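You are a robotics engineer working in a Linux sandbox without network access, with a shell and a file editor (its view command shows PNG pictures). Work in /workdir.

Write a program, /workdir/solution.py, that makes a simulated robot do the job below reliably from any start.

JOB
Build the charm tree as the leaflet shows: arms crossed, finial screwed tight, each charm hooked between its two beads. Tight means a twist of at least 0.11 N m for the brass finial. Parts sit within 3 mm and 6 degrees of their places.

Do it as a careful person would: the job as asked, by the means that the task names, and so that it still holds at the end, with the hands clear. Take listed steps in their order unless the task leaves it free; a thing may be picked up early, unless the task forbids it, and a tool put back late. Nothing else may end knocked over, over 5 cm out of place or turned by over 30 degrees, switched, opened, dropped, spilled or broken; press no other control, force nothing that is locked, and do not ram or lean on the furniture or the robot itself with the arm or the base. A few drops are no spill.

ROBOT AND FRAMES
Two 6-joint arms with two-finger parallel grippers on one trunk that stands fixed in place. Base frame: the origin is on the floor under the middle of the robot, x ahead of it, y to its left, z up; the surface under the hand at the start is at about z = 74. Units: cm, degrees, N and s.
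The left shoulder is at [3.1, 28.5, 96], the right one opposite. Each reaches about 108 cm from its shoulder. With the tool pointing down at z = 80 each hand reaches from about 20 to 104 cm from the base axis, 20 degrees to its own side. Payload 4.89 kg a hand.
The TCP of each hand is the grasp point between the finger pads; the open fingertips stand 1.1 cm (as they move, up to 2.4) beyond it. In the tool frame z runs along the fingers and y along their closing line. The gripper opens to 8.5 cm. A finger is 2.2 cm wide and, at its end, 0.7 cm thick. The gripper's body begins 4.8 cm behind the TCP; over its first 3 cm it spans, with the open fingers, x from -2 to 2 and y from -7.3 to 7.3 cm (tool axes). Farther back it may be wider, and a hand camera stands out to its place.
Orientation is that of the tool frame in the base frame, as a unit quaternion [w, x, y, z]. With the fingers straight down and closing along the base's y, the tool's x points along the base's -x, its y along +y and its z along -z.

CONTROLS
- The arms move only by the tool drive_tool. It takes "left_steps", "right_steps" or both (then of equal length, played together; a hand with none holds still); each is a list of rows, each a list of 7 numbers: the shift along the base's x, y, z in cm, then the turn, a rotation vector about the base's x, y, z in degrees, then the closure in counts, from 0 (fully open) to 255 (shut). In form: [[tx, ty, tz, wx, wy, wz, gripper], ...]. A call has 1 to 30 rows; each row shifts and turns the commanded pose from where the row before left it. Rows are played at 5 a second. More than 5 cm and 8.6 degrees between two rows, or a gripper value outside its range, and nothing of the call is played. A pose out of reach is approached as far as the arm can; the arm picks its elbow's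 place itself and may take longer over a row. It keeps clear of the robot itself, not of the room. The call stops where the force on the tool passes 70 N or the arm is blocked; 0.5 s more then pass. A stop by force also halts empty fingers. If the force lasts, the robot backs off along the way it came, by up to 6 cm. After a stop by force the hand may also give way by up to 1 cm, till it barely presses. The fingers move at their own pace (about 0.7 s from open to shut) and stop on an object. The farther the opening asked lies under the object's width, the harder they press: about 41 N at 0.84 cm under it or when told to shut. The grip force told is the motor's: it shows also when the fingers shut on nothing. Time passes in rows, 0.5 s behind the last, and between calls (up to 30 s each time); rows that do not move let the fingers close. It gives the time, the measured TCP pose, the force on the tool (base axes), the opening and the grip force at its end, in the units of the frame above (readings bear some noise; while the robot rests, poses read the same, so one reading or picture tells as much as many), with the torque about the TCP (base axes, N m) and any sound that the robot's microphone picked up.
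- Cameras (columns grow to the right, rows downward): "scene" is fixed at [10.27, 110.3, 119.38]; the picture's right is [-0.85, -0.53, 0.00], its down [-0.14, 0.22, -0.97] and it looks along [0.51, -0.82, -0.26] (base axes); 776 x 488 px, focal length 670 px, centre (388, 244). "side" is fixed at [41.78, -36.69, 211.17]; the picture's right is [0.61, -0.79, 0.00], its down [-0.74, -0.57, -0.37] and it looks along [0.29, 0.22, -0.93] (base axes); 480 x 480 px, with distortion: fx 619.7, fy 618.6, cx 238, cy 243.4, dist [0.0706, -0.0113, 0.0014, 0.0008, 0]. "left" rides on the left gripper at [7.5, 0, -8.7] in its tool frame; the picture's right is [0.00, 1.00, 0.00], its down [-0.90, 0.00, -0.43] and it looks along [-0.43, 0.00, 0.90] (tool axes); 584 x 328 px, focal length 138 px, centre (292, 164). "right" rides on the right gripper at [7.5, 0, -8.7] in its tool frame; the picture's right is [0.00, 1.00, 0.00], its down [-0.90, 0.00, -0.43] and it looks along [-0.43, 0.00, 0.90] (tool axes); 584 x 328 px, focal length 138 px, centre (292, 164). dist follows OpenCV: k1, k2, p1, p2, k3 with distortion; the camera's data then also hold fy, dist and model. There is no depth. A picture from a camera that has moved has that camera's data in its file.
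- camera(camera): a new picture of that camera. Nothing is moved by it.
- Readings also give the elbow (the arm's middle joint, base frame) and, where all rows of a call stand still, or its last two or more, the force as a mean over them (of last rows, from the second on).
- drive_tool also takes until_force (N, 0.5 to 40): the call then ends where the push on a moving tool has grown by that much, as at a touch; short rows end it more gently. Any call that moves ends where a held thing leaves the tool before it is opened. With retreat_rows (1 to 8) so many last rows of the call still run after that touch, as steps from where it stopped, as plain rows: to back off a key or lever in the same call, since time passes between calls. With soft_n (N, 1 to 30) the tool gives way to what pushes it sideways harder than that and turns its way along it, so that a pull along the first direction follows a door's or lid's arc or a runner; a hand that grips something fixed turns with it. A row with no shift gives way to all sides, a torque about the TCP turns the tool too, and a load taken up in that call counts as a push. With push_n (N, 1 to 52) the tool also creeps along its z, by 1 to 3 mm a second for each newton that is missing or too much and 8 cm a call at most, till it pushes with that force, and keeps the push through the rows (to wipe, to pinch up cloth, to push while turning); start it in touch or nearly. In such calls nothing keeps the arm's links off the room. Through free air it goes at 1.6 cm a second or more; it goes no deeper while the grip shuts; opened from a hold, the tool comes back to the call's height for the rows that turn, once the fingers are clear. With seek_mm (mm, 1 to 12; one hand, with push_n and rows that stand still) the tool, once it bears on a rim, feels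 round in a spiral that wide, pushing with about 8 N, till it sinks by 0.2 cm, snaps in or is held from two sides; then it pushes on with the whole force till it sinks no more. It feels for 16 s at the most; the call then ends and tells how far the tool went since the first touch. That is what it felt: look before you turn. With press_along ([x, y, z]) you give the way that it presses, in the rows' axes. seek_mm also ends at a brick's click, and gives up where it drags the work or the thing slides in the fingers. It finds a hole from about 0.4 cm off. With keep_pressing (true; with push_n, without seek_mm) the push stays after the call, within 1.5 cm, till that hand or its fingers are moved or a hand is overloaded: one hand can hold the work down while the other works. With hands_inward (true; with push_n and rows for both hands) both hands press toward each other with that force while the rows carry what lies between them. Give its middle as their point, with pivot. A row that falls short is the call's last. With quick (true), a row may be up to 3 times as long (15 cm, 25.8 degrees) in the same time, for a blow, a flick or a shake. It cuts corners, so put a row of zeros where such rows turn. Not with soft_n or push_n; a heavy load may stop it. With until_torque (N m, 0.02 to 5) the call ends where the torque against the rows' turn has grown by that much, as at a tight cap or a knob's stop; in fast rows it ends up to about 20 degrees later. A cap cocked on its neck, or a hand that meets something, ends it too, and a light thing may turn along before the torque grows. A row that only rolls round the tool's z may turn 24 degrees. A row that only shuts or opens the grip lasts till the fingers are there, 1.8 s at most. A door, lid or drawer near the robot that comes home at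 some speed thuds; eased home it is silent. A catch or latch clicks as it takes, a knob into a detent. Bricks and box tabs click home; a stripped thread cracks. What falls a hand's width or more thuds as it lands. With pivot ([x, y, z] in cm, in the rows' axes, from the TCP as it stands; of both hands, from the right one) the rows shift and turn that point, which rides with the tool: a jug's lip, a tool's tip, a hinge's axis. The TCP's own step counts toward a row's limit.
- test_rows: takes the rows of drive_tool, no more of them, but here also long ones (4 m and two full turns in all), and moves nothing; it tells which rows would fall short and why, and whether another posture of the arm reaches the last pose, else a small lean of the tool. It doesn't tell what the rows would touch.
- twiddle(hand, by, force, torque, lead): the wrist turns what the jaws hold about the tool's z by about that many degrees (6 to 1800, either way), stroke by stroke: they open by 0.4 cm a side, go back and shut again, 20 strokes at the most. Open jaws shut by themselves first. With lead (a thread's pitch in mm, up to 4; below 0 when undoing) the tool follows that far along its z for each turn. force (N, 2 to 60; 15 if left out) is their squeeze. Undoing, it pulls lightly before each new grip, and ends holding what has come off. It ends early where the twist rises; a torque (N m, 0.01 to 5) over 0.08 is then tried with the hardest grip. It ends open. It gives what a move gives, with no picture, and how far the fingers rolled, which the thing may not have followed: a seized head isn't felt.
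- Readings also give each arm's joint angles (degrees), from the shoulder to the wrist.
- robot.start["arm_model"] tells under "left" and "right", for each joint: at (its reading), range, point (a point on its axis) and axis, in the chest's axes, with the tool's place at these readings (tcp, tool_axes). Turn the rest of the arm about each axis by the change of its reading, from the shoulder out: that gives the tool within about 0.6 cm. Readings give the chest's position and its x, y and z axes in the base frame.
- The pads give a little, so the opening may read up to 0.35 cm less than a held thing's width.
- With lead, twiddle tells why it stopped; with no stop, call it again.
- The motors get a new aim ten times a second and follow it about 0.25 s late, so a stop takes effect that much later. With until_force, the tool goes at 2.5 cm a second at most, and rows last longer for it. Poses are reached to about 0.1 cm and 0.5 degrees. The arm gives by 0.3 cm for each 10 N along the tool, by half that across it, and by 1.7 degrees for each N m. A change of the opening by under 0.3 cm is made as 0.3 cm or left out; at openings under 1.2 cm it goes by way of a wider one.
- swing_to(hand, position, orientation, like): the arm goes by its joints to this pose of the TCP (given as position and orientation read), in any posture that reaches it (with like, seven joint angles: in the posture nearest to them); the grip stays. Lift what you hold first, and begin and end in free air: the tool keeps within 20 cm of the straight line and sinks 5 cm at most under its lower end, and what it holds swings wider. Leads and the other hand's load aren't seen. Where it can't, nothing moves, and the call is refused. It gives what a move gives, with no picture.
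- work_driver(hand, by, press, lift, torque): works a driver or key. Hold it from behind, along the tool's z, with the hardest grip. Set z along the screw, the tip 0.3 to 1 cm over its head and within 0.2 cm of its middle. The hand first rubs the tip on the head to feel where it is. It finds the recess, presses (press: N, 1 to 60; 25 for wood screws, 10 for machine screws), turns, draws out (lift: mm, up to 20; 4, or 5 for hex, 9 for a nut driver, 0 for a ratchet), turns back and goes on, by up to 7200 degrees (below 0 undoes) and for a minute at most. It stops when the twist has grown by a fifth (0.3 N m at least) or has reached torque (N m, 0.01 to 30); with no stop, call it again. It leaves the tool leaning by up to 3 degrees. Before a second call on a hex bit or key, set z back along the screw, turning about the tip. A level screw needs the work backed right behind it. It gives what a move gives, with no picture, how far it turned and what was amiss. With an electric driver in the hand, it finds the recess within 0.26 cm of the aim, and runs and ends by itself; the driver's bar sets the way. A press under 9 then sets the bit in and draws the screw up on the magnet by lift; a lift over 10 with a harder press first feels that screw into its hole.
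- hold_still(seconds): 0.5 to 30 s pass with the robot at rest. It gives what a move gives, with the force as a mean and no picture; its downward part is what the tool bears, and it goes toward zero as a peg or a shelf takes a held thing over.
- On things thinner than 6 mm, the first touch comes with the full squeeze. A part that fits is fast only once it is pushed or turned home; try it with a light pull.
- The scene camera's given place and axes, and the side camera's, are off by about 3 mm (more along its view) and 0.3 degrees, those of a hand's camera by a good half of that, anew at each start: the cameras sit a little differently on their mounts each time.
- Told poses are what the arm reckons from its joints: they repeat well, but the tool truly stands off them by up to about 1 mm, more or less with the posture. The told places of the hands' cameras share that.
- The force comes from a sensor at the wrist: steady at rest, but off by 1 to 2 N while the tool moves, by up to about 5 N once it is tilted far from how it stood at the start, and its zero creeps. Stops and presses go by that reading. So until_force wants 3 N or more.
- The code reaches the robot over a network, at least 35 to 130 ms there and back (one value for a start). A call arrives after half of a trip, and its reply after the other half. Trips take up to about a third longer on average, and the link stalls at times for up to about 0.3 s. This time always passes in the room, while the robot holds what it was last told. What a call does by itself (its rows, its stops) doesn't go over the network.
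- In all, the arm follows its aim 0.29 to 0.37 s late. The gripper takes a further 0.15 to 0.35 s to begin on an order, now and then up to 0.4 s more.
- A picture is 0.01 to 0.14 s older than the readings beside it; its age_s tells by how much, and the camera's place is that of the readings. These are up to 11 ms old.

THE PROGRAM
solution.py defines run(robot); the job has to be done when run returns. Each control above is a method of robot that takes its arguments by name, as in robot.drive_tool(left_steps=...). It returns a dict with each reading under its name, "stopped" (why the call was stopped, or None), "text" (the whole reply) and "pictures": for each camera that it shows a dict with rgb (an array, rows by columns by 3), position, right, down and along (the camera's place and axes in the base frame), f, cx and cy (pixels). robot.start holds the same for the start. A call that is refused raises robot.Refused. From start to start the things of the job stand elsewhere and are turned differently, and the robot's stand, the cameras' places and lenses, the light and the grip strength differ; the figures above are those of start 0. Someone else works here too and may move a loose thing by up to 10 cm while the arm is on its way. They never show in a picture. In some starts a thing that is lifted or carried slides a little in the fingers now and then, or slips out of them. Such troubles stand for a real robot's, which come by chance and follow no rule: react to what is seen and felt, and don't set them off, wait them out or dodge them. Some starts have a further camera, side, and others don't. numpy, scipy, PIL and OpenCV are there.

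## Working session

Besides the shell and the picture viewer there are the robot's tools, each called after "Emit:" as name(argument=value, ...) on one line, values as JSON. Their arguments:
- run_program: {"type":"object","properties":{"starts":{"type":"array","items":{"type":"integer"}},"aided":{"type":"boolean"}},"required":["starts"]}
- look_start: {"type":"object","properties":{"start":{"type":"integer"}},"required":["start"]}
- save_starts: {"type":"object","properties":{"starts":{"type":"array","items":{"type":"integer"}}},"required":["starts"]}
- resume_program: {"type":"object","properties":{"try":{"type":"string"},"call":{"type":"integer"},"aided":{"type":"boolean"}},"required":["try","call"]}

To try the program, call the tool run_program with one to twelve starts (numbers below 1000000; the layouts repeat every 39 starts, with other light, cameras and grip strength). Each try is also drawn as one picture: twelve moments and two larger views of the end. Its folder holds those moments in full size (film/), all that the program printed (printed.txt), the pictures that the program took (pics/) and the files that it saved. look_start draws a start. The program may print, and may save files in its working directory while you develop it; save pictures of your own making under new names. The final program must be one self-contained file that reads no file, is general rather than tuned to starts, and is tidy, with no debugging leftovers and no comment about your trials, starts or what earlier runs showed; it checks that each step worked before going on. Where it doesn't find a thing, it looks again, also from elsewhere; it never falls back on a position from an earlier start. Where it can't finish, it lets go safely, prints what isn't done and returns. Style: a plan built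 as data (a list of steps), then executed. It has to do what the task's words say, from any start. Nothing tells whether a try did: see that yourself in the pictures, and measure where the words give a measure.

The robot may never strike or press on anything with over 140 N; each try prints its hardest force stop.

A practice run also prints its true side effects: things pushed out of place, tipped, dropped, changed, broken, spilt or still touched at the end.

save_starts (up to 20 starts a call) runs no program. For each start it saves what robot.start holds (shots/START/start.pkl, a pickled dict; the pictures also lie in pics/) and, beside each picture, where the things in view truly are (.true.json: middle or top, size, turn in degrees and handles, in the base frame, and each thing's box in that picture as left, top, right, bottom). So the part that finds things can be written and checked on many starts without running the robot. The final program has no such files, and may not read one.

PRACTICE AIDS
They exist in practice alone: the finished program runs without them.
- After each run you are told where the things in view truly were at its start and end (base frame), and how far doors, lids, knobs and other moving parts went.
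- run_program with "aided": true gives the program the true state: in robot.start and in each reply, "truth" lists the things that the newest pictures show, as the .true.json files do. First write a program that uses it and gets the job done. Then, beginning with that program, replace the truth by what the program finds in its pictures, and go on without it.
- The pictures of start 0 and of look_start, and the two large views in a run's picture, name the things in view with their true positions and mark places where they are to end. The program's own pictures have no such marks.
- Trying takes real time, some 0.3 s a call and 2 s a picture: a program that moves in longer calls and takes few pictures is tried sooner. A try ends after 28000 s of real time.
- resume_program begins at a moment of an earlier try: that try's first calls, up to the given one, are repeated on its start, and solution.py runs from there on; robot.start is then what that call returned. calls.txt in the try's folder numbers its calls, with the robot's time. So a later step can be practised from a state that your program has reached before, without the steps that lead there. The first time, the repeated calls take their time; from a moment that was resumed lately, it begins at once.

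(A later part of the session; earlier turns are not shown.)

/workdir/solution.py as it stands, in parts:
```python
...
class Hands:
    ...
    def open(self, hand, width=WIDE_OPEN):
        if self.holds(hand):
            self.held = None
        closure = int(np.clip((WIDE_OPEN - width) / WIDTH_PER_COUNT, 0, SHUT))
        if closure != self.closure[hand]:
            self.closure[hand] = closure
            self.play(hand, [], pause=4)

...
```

Emit:
run_program(starts=[6053,7001,7002,7003,7004,7005,7006,7007,7008,7009,7010,7011])

```text
start 6053: the program ran to its end; ended at 895 s after 313 calls; force stops 0; side effects: none; picture: runs/039_start6053/film.png
truly, at the start (base frame, cm): round black foot middle [70.4, 4.9, 75.8], turned -75.0 degrees; red mast middle [98.7, 19.5, 85.8], turned -106.0 degrees; beaded arm middle [68.3, 32.4, 74.7], turned -97.0 degrees; beaded arm middle [84.3, 24.2, 74.7], turned -81.0 degrees; red spacer middle [92.0, 45.1, 76.0], turned 16.0 degrees; yellow pouch charm middle [84.1, -10.0, 79.9], turned -94.0 degrees; yellow pouch charm middle [76.5, -17.5, 79.9], turned -94.0 degrees; red ball charm middle [70.1, -9.0, 79.9], turned -94.0 degrees; red ball charm middle [91.0, -10.5, 79.9], turned -94.0 degrees; green pouch charm middle [83.5, -18.0, 79.9], turned -94.0 degrees; green pouch charm middle [77.1, -9.5, 79.9], turned -94.0 degrees; blue ball charm middle [69.5, -16.9, 79.9], turned -94.0 degrees; blue ball charm middle [90.4, -18.5, 79.9], turned -94.0 degrees; brass finial middle [100.7, 31.3, 75.7], turned 80.0 degrees; mast block middle [98.7, 19.5, 75.3], turned -106.0 degrees; charm block middle [80.3, -13.7, 75.5], turned -94.0 degrees
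truly, at the end (base frame, cm): round black foot middle [70.0, 5.9, 75.8], turned -45.0 degrees; red mast middle [70.0, 6.0, 86.8], turned -135.0 degrees; beaded arm middle [70.0, 6.0, 96.2], turned -136.0 degrees; beaded arm middle [70.0, 6.0, 90.8], turned -45.0 degrees; red spacer middle [70.0, 6.0, 93.5], turned -15.0 degrees; yellow pouch charm middle [74.1, 2.0, 85.9], turned 45.0 degrees; yellow pouch charm middle [66.2, 10.0, 85.9], turned 45.0 degrees; red ball charm middle [62.2, 14.0, 85.9], turned 45.0 degrees; red ball charm middle [78.0, -2.0, 85.9], turned 44.0 degrees; green pouch charm middle [66.1, 2.0, 91.3], turned -45.0 degrees; green pouch charm middle [74.1, 9.8, 91.3], turned -46.0 degrees; blue ball charm middle [62.1, -2.0, 91.3], turned -45.0 degrees; blue ball charm middle [77.9, 13.8, 91.3], turned -46.0 degrees; brass finial middle [70.0, 6.0, 98.6], turned -75.0 degrees
The charm tree is built.

start 7001: the program ran to its end; ended at 820 s after 313 calls; force stops 0; side effects: none; picture: runs/039_start7001/film.png
truly, at the start (base frame, cm): round black foot middle [81.4, -1.8, 75.8], turned 36.0 degrees; red mast middle [91.4, 15.5, 85.8], turned -98.0 degrees; beaded arm middle [67.9, 30.5, 74.7], turned 87.0 degrees; beaded arm middle [75.2, 28.1, 74.7], turned -101.0 degrees; red spacer middle [95.0, 35.8, 76.0], turned 19.0 degrees; yellow pouch charm middle [83.2, -24.7, 79.9], turned -106.0 degrees; yellow pouch charm middle [74.3, -30.5, 79.9], turned -106.0 degrees; red ball charm middle [69.7, -20.9, 79.9], turned -106.0 degrees; red ball charm middle [89.9, -26.6, 79.9], turned -106.0 degrees; green pouch charm middle [81.0, -32.4, 79.9], turned -106.0 degrees; green pouch charm middle [76.5,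 -22.8, 79.9], turned -106.0 degrees; blue ball charm middle [67.6, -28.6, 79.9], turned -106.0 degrees; blue ball charm middle [87.8, -34.3, 79.9], turned -106.0 degrees; brass finial middle [89.1, 26.9, 75.7], turned -75.0 degrees; charm block middle [78.7, -27.6, 75.5], turned -106.0 degrees; mast block middle [91.4, 15.5, 75.3], turned -98.0 degrees
truly, at the end (base frame, cm): round black foot middle [75.5, 0.0, 75.8], turned 45.0 degrees; red mast middle [75.5, 0.0, 86.8], turned -136.0 degrees; beaded arm middle [75.5, 0.0, 90.8], turned 134.0 degrees; beaded arm middle [75.5, 0.0, 96.2], turned -136.0 degrees; red spacer middle [75.5, 0.0, 93.5], turned -14.0 degrees; yellow pouch charm middle [79.6, -4.0, 85.9], turned 44.0 degrees; yellow pouch charm middle [71.8, 4.2, 85.9], turned 44.0 degrees; red ball charm middle [67.9, 8.2, 85.9], turned 43.0 degrees; red ball charm middle [83.2, -8.0, 85.9], turned 43.0 degrees; green pouch charm middle [79.7, 3.7, 91.3], turned -46.0 degrees; green pouch charm middle [71.5, -4.0, 91.3], turned -46.0 degrees; blue ball charm middle [67.6, -7.8, 91.3], turned -46.0 degrees; blue ball charm middle [83.6, 7.5, 91.3], turned -46.0 degrees; brass finial middle [75.5, 0.0, 98.6], turned -129.0 degrees
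The charm tree is built.

start 7002: the program ran to its end; ended at 904 s after 324 calls; force stops 0; side effects: none; picture: runs/039_start7002/film.png
truly, at the start (base frame, cm): round black foot middle [81.1, 9.9, 75.8], turned -101.0 degrees; red mast middle [93.9, 29.8, 85.8], turned -100.0 degrees; beaded arm middle [71.4, 36.4, 74.7], turned -81.0 degrees; beaded arm middle [83.9, 37.2, 74.7], turned -82.0 degrees; red spacer middle [101.4, 15.8, 76.0], turned 63.0 degrees; yellow pouch charm middle [84.0, -8.3, 79.9], turned -75.0 degrees; yellow pouch charm middle [79.3, -17.8, 79.9], turned -75.0 degrees; red ball charm middle [70.5, -11.9, 79.9], turned -75.0 degrees; red ball charm middle [90.7, -6.4, 79.9], turned -75.0 degrees; green pouch charm middle [86.1, -16.0, 79.9], turned -75.0 degrees; green pouch charm middle [77.2, -10.1, 79.9], turned -75.0 degrees; blue ball charm middle [72.6, -19.7, 79.9], turned -75.0 degrees; blue ball charm middle [92.8, -14.1, 79.9], turned -75.0 degrees; brass finial middle [108.1, 30.8, 75.7], turned 113.0 degrees; mast block middle [93.9, 29.8, 75.3], turned -100.0 degrees; charm block middle [81.7, -13.0, 75.5], turned -75.0 degrees
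truly, at the end (base frame, cm): round black foot middle [76.0, 9.0, 75.8], turned -90.0 degrees; red mast middle [76.0, 9.0, 86.8], turned -89.0 degrees; beaded arm middle [76.0, 9.0, 96.2], turned -179.0 degrees; beaded arm middle [76.0, 9.0, 90.8], turned -89.0 degrees; red spacer middle [76.1, 9.0, 93.5], turned 1.0 degrees; yellow pouch charm middle [75.9, 14.6, 85.9], turned 1.0 degrees; yellow pouch charm middle [76.2, 3.4, 85.9], turned 1.0 degrees; red ball charm middle [75.7, 20.3, 85.9], turned 1.0 degrees; red ball charm middle [76.3, -2.3, 85.9], turned 0.0 degrees; green pouch charm middle [70.5, 8.8, 91.3], turned -89.0 degrees; green pouch charm middle [81.7, 9.1, 91.3], turned -90.0 degrees; blue ball charm middle [87.2, 9.0, 91.3], turned -90.0 degrees; blue ball charm middle [64.7, 8.8, 91.3], turned -89.0 degrees; brass finial middle [76.0, 9.0, 98.6], turned 3.0 degrees
The charm tree is built.

start 7003: the program ran to its end; ended at 907 s after 343 calls; force stops 0; side effects: none; picture: runs/039_start7003/film.png
truly, at the start (base frame, cm): round black foot middle [80.2, -0.1, 75.8], turned -2.0 degrees; red mast middle [94.4, 22.6, 85.8], turned -66.0 degrees; beaded arm middle [64.9, 26.0, 74.7], turned -82.0 degrees; beaded arm middle [74.8, 31.5, 74.7], turned -83.0 degrees; red spacer middle [86.2, 20.7, 76.0], turned 48.0 degrees; yellow pouch charm middle [81.3, -18.9, 79.9], turned -108.0 degrees; yellow pouch charm middle [72.1, -24.3, 79.9], turned -108.0 degrees; red ball charm middle [68.0, -14.5, 79.9], turned -108.0 degrees; red ball charm middle [88.0, -21.1, 79.9], turned -108.0 degrees; green pouch charm middle [78.8, -26.5, 79.9], turned -108.0 degrees; green pouch charm middle [74.7, -16.7, 79.9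], turned -108.0 degrees; blue ball charm middle [65.5, -22.1, 79.9], turned -108.0 degrees; blue ball charm middle [85.4, -28.7, 79.9], turned -108.0 degrees; brass finial middle [94.5, 36.0, 75.7], turned -142.0 degrees; charm block middle [76.7, -21.6, 75.5], turned -108.0 degrees
truly, at the end (base frame, cm): round black foot middle [75.4, 4.4, 75.8], turned 45.0 degrees; red mast middle [75.4, 4.4, 86.8], turned -135.0 degrees; beaded arm middle [75.4, 4.5, 90.8], turned -45.0 degrees; beaded arm middle [75.3, 4.5, 96.2], turned -136.0 degrees; red spacer middle [75.3, 4.5, 93.5], turned 32.0 degrees; yellow pouch charm middle [79.4, 0.6, 85.9], turned 45.0 degrees; yellow pouch charm middle [71.5, 8.6, 85.9], turned 45.0 degrees; red ball charm middle [67.6, 12.5, 85.9], turned 45.0 degrees; red ball charm middle [83.3, -3.5, 85.9], turned 45.0 degrees; green pouch charm middle [71.4, 0.4, 91.3], turned -46.0 degrees; green pouch charm middle [79.3, 8.5, 91.3], turned -46.0 degrees; blue ball charm middle [83.2, 12.4, 91.3], turned -46.0 degrees; blue ball charm middle [67.5, -3.5, 91.3], turned -45.0 degrees; brass finial middle [75.4, 4.4, 98.6], turned 146.0 degrees
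finial: the finial is not where it should be
The charm tree is built.

start 7004: the program ran to its end; ended at 908 s after 335 calls; force stops 0; side effects: none; picture: runs/039_start7004/film.png
truly, at the start (base frame, cm): round black foot middle [77.8, 10.5, 75.8], turned 54.0 degrees; red mast middle [98.4, 29.2, 85.8], turned -91.0 degrees; beaded arm middle [81.6, 47.2, 74.7], turned -95.0 degrees; beaded arm middle [71.5, 35.1, 74.7], turned -106.0 degrees; red spacer middle [89.2, 30.8, 76.0], turned 24.0 degrees; yellow pouch charm middle [84.7, -10.5, 79.9], turned -98.0 degrees; yellow pouch charm middle [76.7, -17.4, 79.9], turned -98.0 degrees; red ball charm middle [70.8, -8.6, 79.9], turned -98.0 degrees; red ball charm middle [91.6, -11.4, 79.9], turned -98.0 degrees; green pouch charm middle [83.6, -18.4, 79.9], turned -98.0 degrees; green pouch charm middle [77.8, -9.5, 79.9], turned -98.0 degrees; blue ball charm middle [69.7, -16.5, 79.9], turned -98.0 degrees; blue ball charm middle [90.5, -19.4, 79.9], turned -98.0 degrees; brass finial middle [102.8, 39.7, 75.7], turned -123.0 degrees; charm block middle [80.7, -14.0, 75.5], turned -98.0 degrees
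truly, at the end (base frame, cm): round black foot middle [70.8, 6.1, 75.8], turned 45.0 degrees; red mast middle [70.8, 6.1, 86.8], turned -135.0 degrees; beaded arm middle [70.8, 6.1, 90.8], turned -45.0 degrees; beaded arm middle [70.8, 6.1, 96.2], turned -135.0 degrees; red spacer middle [70.8, 6.1, 93.5], turned 10.0 degrees; yellow pouch charm middle [74.8, 2.0, 85.9], turned 45.0 degrees; yellow pouch charm middle [66.9, 10.1, 85.9], turned 45.0 degrees; red ball charm middle [63.0, 14.1, 85.9], turned 45.0 degrees; red ball charm middle [78.9, -1.8, 85.9], turned 45.0 degrees; green pouch charm middle [66.7, 2.2, 91.3], turned -45.0 degrees; green pouch charm middle [74.9, 9.9, 91.3], turned -45.0 degrees; blue ball charm middle [62.9, -1.9, 91.3], turned -45.0 degrees; blue ball charm middle [78.8, 13.8, 91.3], turned -45.0 degrees; brass finial middle [70.8, 6.1, 98.6], turned 92.0 degrees
finial: the finial is not where it should be
The charm tree is built.

start 7005: the program ran to its end; ended at 843 s after 311 calls; force stops 0; side effects: none; picture: runs/039_start7005/film.png
truly, at the start (base frame, cm): round black foot middle [86.0, 0.0, 75.8], turned -81.0 degrees; red mast middle [107.4, 11.3, 85.8], turned -69.0 degrees; beaded arm middle [73.0, 33.7, 74.7], turned -83.0 degrees; beaded arm middle [81.4, 31.8, 74.7], turned -91.0 degrees; red spacer middle [92.0, 20.0, 76.0], turned -90.0 degrees; yellow pouch charm middle [87.8, -17.0, 79.9], turned -95.0 degrees; yellow pouch charm middle [80.1, -24.3, 79.9], turned -95.0 degrees; red ball charm middle [73.8, -15.7, 79.9], turned -95.0 degrees; red ball charm middle [94.8, -17.6, 79.9], turned -95.0 degrees; green pouch charm middle [87.1, -24.9, 79.9], turned -95.0 degrees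; green pouch charm middle [80.8, -16.3, 79.9], turned -95.0 degrees; blue ball charm middle [73.1, -23.7, 79.9], turned -95.0 degrees; blue ball charm middle [94.0, -25.6, 79.9], turned -95.0 degrees; brass finial middle [91.0, 37.1, 75.7], turned -63.0 degrees; charm block middle [83.9, -20.6, 75.5], turned -95.0 degrees
truly, at the end (base frame, cm): round black foot middle [76.0, 0.1, 75.8], turned -135.0 degrees; red mast middle [76.0, 0.1, 86.8], turned -136.0 degrees; beaded arm middle [76.0, 0.1, 90.8], turned -47.0 degrees; beaded arm middle [76.0, 0.1, 96.2], turned -137.0 degrees; red spacer middle [76.0, 0.1, 93.5], turned -107.0 degrees; yellow pouch charm middle [79.9, -4.3, 85.9], turned 43.0 degrees; yellow pouch charm middle [72.1, 4.0, 85.9], turned 43.0 degrees; red ball charm middle [68.5, 8.2, 85.9], turned 44.0 degrees; red ball charm middle [83.7, -8.4, 85.9], turned 44.0 degrees; green pouch charm middle [71.9, -3.8, 91.3], turned -47.0 degrees; green pouch charm middle [80.1, 3.8, 91.3], turned -47.0 degrees; blue ball charm middle [67.8, -7.8, 91.3], turned -47.0 degrees; blue ball charm middle [84.1, 7.6, 91.3], turned -47.0 degrees; brass finial middle [76.0, 0.1, 98.6], turned -128.0 degrees
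The charm tree is built.

start 7006: the program ran to its end; ended at 848 s after 309 calls; force stops 0; side effects: none; picture: runs/039_start7006/film.png
truly, at the start (base frame, cm): round black foot middle [77.1, 3.7, 75.8], turned -77.0 degrees; red mast middle [103.7, 23.4, 85.8], turned -62.0 degrees; beaded arm middle [65.6, 35.1, 74.7], turned -102.0 degrees; beaded arm middle [77.2, 26.6, 74.7], turned -113.0 degrees; red spacer middle [89.5, 10.8, 76.0], turned -125.0 degrees; yellow pouch charm middle [81.9, -15.2, 79.9], turned -81.0 degrees; yellow pouch charm middle [76.2, -24.2, 79.9], turned -81.0 degrees; red ball charm middle [68.1, -17.3, 79.9], turned -81.0 degrees; red ball charm middle [88.8, -14.1, 79.9], turned -81.0 degrees; green pouch charm middle [83.1, -23.1, 79.9], turned -81.0 degrees; green pouch charm middle [75.0, -16.3, 79.9], turned -81.0 degrees; blue ball charm middle [69.3, -25.2, 79.9], turned -81.0 degrees; blue ball charm middle [90.0, -22.1, 79.9], turned -81.0 degrees; brass finial middle [87.8, 40.7, 75.7], turned -88.0 degrees; charm block middle [79.1, -19.7, 75.5], turned -81.0 degrees
truly, at the end (base frame, cm): round black foot middle [72.4, 3.0, 75.8], turned -45.0 degrees; red mast middle [72.4, 3.0, 86.8], turned -134.0 degrees; beaded arm middle [72.4, 3.0, 90.8], turned -44.0 degrees; beaded arm middle [72.4, 3.0, 96.2], turned -135.0 degrees; red spacer middle [72.4, 3.0, 93.5], turned -138.0 degrees; yellow pouch charm middle [76.5, -0.8, 85.9], turned 45.0 degrees; yellow pouch charm middle [68.3, 6.8, 85.9], turned 45.0 degrees; red ball charm middle [64.3, 10.7, 85.9], turned 45.0 degrees; red ball charm middle [80.3, -4.9, 85.9], turned 45.0 degrees; green pouch charm middle [76.4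, 6.9, 91.3], turned -44.0 degrees; green pouch charm middle [68.3, -0.9, 91.3], turned -45.0 degrees; blue ball charm middle [64.6, -5.1, 91.3], turned -45.0 degrees; blue ball charm middle [80.1, 11.1, 91.3], turned -45.0 degrees; brass finial middle [72.4, 3.0, 98.6], turned -146.0 degrees
The charm tree is built.

start 7007: the program ran to its end; ended at 935 s after 352 calls; force stops 0; side effects: none; picture: runs/039_start7007/film.png
truly, at the start (base frame, cm): round black foot middle [84.6, -9.0, 75.8], turned -39.0 degrees; red mast middle [100.1, 14.8, 85.8], turned -89.0 degrees; beaded arm middle [68.2, 15.2, 74.7], turned -93.0 degrees; beaded arm middle [86.0, 23.5, 74.7], turned -90.0 degrees; red spacer middle [78.1, 15.4, 76.0], turned 10.0 degrees; yellow pouch charm middle [79.5, -23.9, 79.9], turned -91.0 degrees; yellow pouch charm middle [72.4, -31.8, 79.9], turned -91.0 degrees; red ball charm middle [65.5, -23.7, 79.9], turned -91.0 degrees; red ball charm middle [86.5, -24.0, 79.9], turned -91.0 degrees; green pouch charm middle [79.4, -31.9, 79.9], turned -91.0 degrees; green pouch charm middle [72.5, -23.8, 79.9], turned -91.0 degrees; blue ball charm middle [65.4, -31.7, 79.9], turned -91.0 degrees; blue ball charm middle [86.4, -32.0, 79.9], turned -91.0 degrees; brass finial middle [95.6, 28.0, 75.7], turned -83.0 degrees; charm block middle [76.0, -27.9, 75.5], turned -91.0 degrees
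truly, at the end (base frame, cm): round black foot middle [76.9, -6.1, 75.8], turned -46.0 degrees; red mast middle [76.9, -6.1, 86.8], turned -135.0 degrees; beaded arm middle [76.9, -6.2, 96.2], turned -136.0 degrees; beaded arm middle [76.9, -6.2, 90.8], turned -46.0 degrees; red spacer middle [76.8, -6.1, 93.5], turned -95.0 degrees; yellow pouch charm middle [80.7, -10.3, 85.9], turned 44.0 degrees; yellow pouch charm middle [72.9, -2.3, 85.9], turned 44.0 degrees; red ball charm middle [69.2, 1.8, 85.9], turned 44.0 degrees; red ball charm middle [84.6, -14.3, 85.9], turned 44.0 degrees; green pouch charm middle [80.8, -2.4, 91.3], turned -46.0 degrees; green pouch charm middle [72.8, -10.0, 91.3], turned -46.0 degrees; blue ball charm middle [68.6, -13.9, 91.3], turned -46.0 degrees; blue ball charm middle [84.9, 1.5, 91.3], turned -46.0 degrees; brass finial middle [76.9, -6.1, 98.6], turned -149.0 degrees
finial: the finial has slipped out
The charm tree is built.

start 7008: the program ran to its end; ended at 867 s after 320 calls; force stops 0; side effects: none; picture: runs/039_start7008/film.png
truly, at the start (base frame, cm): round black foot middle [84.4, 4.0, 75.8], turned 96.0 degrees; red mast middle [93.2, 23.9, 85.8], turned -61.0 degrees; beaded arm middle [69.1, 34.1, 74.7], turned 87.0 degrees; beaded arm middle [75.3, 26.4, 74.7], turned -96.0 degrees; red spacer middle [66.7, 10.3, 76.0], turned -33.0 degrees; yellow pouch charm middle [78.7, -12.4, 79.9], turned -84.0 degrees; yellow pouch charm middle [72.6, -21.1, 79.9], turned -84.0 degrees; red ball charm middle [64.7, -13.9, 79.9], turned -84.0 degrees; red ball charm middle [85.6, -11.6, 79.9], turned -84.0 degrees; green pouch charm middle [79.5, -20.3, 79.9], turned -84.0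 degrees; green pouch charm middle [71.7, -13.1, 79.9], turned -84.0 degrees; blue ball charm middle [65.6, -21.8, 79.9], turned -84.0 degrees; blue ball charm middle [86.5, -19.6, 79.9], turned -84.0 degrees; brass finial middle [84.6, 27.8, 75.7], turned -117.0 degrees; charm block middle [75.6, -16.7, 75.5], turned -84.0 degrees
truly, at the end (base frame, cm): round black foot middle [78.3, 3.0, 75.8], turned 135.0 degrees; red mast middle [78.3, 3.0, 86.8], turned -135.0 degrees; beaded arm middle [78.3, 3.0, 90.8], turned 135.0 degrees; beaded arm middle [78.2, 3.0, 96.2], turned -135.0 degrees; red spacer middle [78.2, 3.0, 93.5], turned -34.0 degrees; yellow pouch charm middle [82.1, -1.1, 85.9], turned -135.0 degrees; yellow pouch charm middle [74.1, 6.9, 85.9], turned -135.0 degrees; red ball charm middle [86.2, -4.9, 85.9], turned -134.0 degrees; red ball charm middle [70.2, 11.2, 85.9], turned -135.0 degrees; green pouch charm middle [74.2, -0.8, 91.3], turned 135.0 degrees; green pouch charm middle [82.3, 6.8, 91.3], turned 135.0 degrees; blue ball charm middle [86.3, 10.8, 91.3], turned 135.0 degrees; blue ball charm middle [70.2, -4.8, 91.3], turned 135.0 degrees; brass finial middle [78.3, 3.0, 98.6], turned -167.0 degrees
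The charm tree is built.

start 7009: the program ran to its end; ended at 901 s after 336 calls; force stops 0; side effects: none; picture: runs/039_start7009/film.png
truly, at the start (base frame, cm): round black foot middle [86.0, 2.4, 75.8], turned 16.0 degrees; red mast middle [90.4, 31.6, 85.8], turned -107.0 degrees; beaded arm middle [73.1, 35.7, 74.7], turned -88.0 degrees; beaded arm middle [79.6, 29.0, 74.7], turned -89.0 degrees; red spacer middle [71.4, 6.4, 76.0], turned 133.0 degrees; yellow pouch charm middle [85.9, -15.9, 79.9], turned -106.0 degrees; yellow pouch charm middle [76.9, -21.7, 79.9], turned -106.0 degrees; red ball charm middle [72.4, -12.0, 79.9], turned -106.0 degrees; red ball charm middle [92.6, -17.9, 79.9], turned -106.0 degrees; green pouch charm middle [83.7, -23.6, 79.9], turned -106.0 degrees; green pouch charm middle [79.2, -14.0, 79.9], turned -106.0 degrees; blue ball charm middle [70.2, -19.7, 79.9], turned -106.0 degrees; blue ball charm middle [90.4, -25.5, 79.9], turned -106.0 degrees; brass finial middle [98.3, 33.5, 75.7], turned -85.0 degrees; charm block middle [81.4, -18.8, 75.5], turned -106.0 degrees; mast block middle [90.4, 31.6, 75.3], turned -107.0 degrees
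truly, at the end (base frame, cm): round black foot middle [75.9, 3.2, 75.8], turned 45.0 degrees; red mast middle [75.9, 3.2, 86.8], turned -134.0 degrees; beaded arm middle [75.9, 3.1, 90.8], turned -45.0 degrees; beaded arm middle [75.9, 3.2, 96.2], turned -135.0 degrees; red spacer middle [75.9, 3.2, 93.5], turned 137.0 degrees; yellow pouch charm middle [79.9, -0.9, 85.9], turned 45.0 degrees; yellow pouch charm middle [72.0, 7.1, 85.9], turned 45.0 degrees; red ball charm middle [83.9, -4.7, 85.9], turned 45.0 degrees; red ball charm middle [68.0, 11.1, 85.9], turned 45.0 degrees; green pouch charm middle [80.0, 7.1, 91.3], turned -45.0 degrees; green pouch charm middle [72.0, -1.0, 91.3], turned -45.0 degrees; blue ball charm middle [83.8, 11.0, 91.3], turned -44.0 degrees; blue ball charm middle [68.1, -5.0, 91.3], turned -44.0 degrees; brass finial middle [75.9, 3.2, 98.6], turned -145.0 degrees
The charm tree is built.

start 7010: the program ran to its end; ended at 828 s after 313 calls; force stops 0; side effects: none; picture: runs/039_start7010/film.png
truly, at the start (base frame, cm): round black foot middle [78.0, 10.7, 75.8], turned -170.0 degrees; red mast middle [93.6, 25.6, 85.8], turned -117.0 degrees; beaded arm middle [64.6, 22.7, 74.7], turned -80.0 degrees; beaded arm middle [81.3, 38.2, 74.7], turned -91.0 degrees; red spacer middle [102.2, 39.9, 76.0], turned 22.0 degrees; yellow pouch charm middle [81.0, -9.1, 79.9], turned -107.0 degrees; yellow pouch charm middle [72.0, -14.8, 79.9], turned -107.0 degrees; red ball charm middle [67.6, -5.1, 79.9], turned -107.0 degrees; red ball charm middle [87.7, -11.1, 79.9], turned -107.0 degrees; green pouch charm middle [78.7, -16.8, 79.9], turned -107.0 degrees; green pouch charm middle [74.3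, -7.1, 79.9], turned -107.0 degrees; blue ball charm middle [65.3, -12.8, 79.9], turned -107.0 degrees; blue ball charm middle [85.4, -18.8, 79.9], turned -107.0 degrees; brass finial middle [86.6, 34.9, 75.7], turned -58.0 degrees; charm block middle [76.5, -11.9, 75.5], turned -107.0 degrees
truly, at the end (base frame, cm): round black foot middle [80.0, 12.1, 75.8], turned -180.0 degrees; red mast middle [80.0, 12.2, 86.8], turned -90.0 degrees; beaded arm middle [79.9, 12.2, 90.8], turned -90.0 degrees; beaded arm middle [80.0, 12.2, 96.2], turned 180.0 degrees; red spacer middle [79.9, 12.2, 93.5], turned 7.0 degrees; yellow pouch charm middle [79.8, 6.6, 85.9], turned 0.0 degrees; yellow pouch charm middle [80.1, 17.7, 85.9], turned 0.0 degrees; red ball charm middle [80.1, 23.3, 85.9], turned 0.0 degrees; red ball charm middle [79.7, 0.9, 85.9], turned 0.0 degrees; green pouch charm middle [85.6, 12.0, 91.3], turned -90.0 degrees; green pouch charm middle [74.4, 12.0, 91.3], turned -90.0 degrees; blue ball charm middle [91.2, 11.9, 91.3], turned -90.0 degrees; blue ball charm middle [68.8, 12.2, 91.3], turned -90.0 degrees; brass finial middle [80.0, 12.2, 98.6], turned -112.0 degrees
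The charm tree is built.

start 7011: the program ran to its end; ended at 825 s after 325 calls; force stops 0; side effects: none; picture: runs/039_start7011/film.png
truly, at the start (base frame, cm): round black foot middle [85.4, 2.8, 75.8], turned 79.0 degrees; red mast middle [93.7, 25.5, 85.8], turned -59.0 degrees; beaded arm middle [65.4, 29.0, 74.7], turned -98.0 degrees; beaded arm middle [77.7, 29.7, 74.7], turned -90.0 degrees; red spacer middle [70.2, 11.8, 76.0], turned 38.0 degrees; yellow pouch charm middle [84.6, -18.5, 79.9], turned -98.0 degrees; yellow pouch charm middle [76.6, -25.4, 79.9], turned -98.0 degrees; red ball charm middle [70.8, -16.5, 79.9], turned -98.0 degrees; red ball charm middle [91.5, -19.5, 79.9], turned -98.0 degrees; green pouch charm middle [83.5, -26.4, 79.9], turned -98.0 degrees; green pouch charm middle [77.7, -17.5, 79.9], turned -98.0 degrees; blue ball charm middle [69.6, -24.4, 79.9], turned -98.0 degrees; blue ball charm middle [90.4, -27.4, 79.9], turned -98.0 degrees; brass finial middle [85.0, 39.1, 75.7], turned 2.0 degrees; charm block middle [80.6, -21.9, 75.5], turned -98.0 degrees
truly, at the end (base frame, cm): round black foot middle [75.5, 0.1, 75.8], turned 45.0 degrees; red mast middle [75.5, 0.1, 86.8], turned -135.0 degrees; beaded arm middle [75.5, 0.1, 96.2], turned -135.0 degrees; beaded arm middle [75.5, 0.1, 90.8], turned -45.0 degrees; red spacer middle [75.5, 0.1, 93.5], turned 99.0 degrees; yellow pouch charm middle [79.6, -3.7, 85.9], turned 45.0 degrees; yellow pouch charm middle [71.5, 4.2, 85.9], turned 45.0 degrees; red ball charm middle [67.6, 8.1, 85.9], turned 45.0 degrees; red ball charm middle [83.3, -7.9, 85.9], turned 45.0 degrees; green pouch charm middle [79.6, 4.0, 91.3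], turned -45.0 degrees; green pouch charm middle [71.7, -3.9, 91.3], turned -45.0 degrees; blue ball charm middle [67.7, -7.9, 91.3], turned -45.0 degrees; blue ball charm middle [83.6, 7.9, 91.3], turned -45.0 degrees; brass finial middle [75.5, 0.1, 98.6], turned -69.0 degrees
The charm tree is built.
```

```bash
cd /workdir && cmp solution.py keep/final_039.py && python3 -c "import ast;ast.parse(open('solution.py').read());print('same as last run, parses')"
```

```text
same as last run, parses
```

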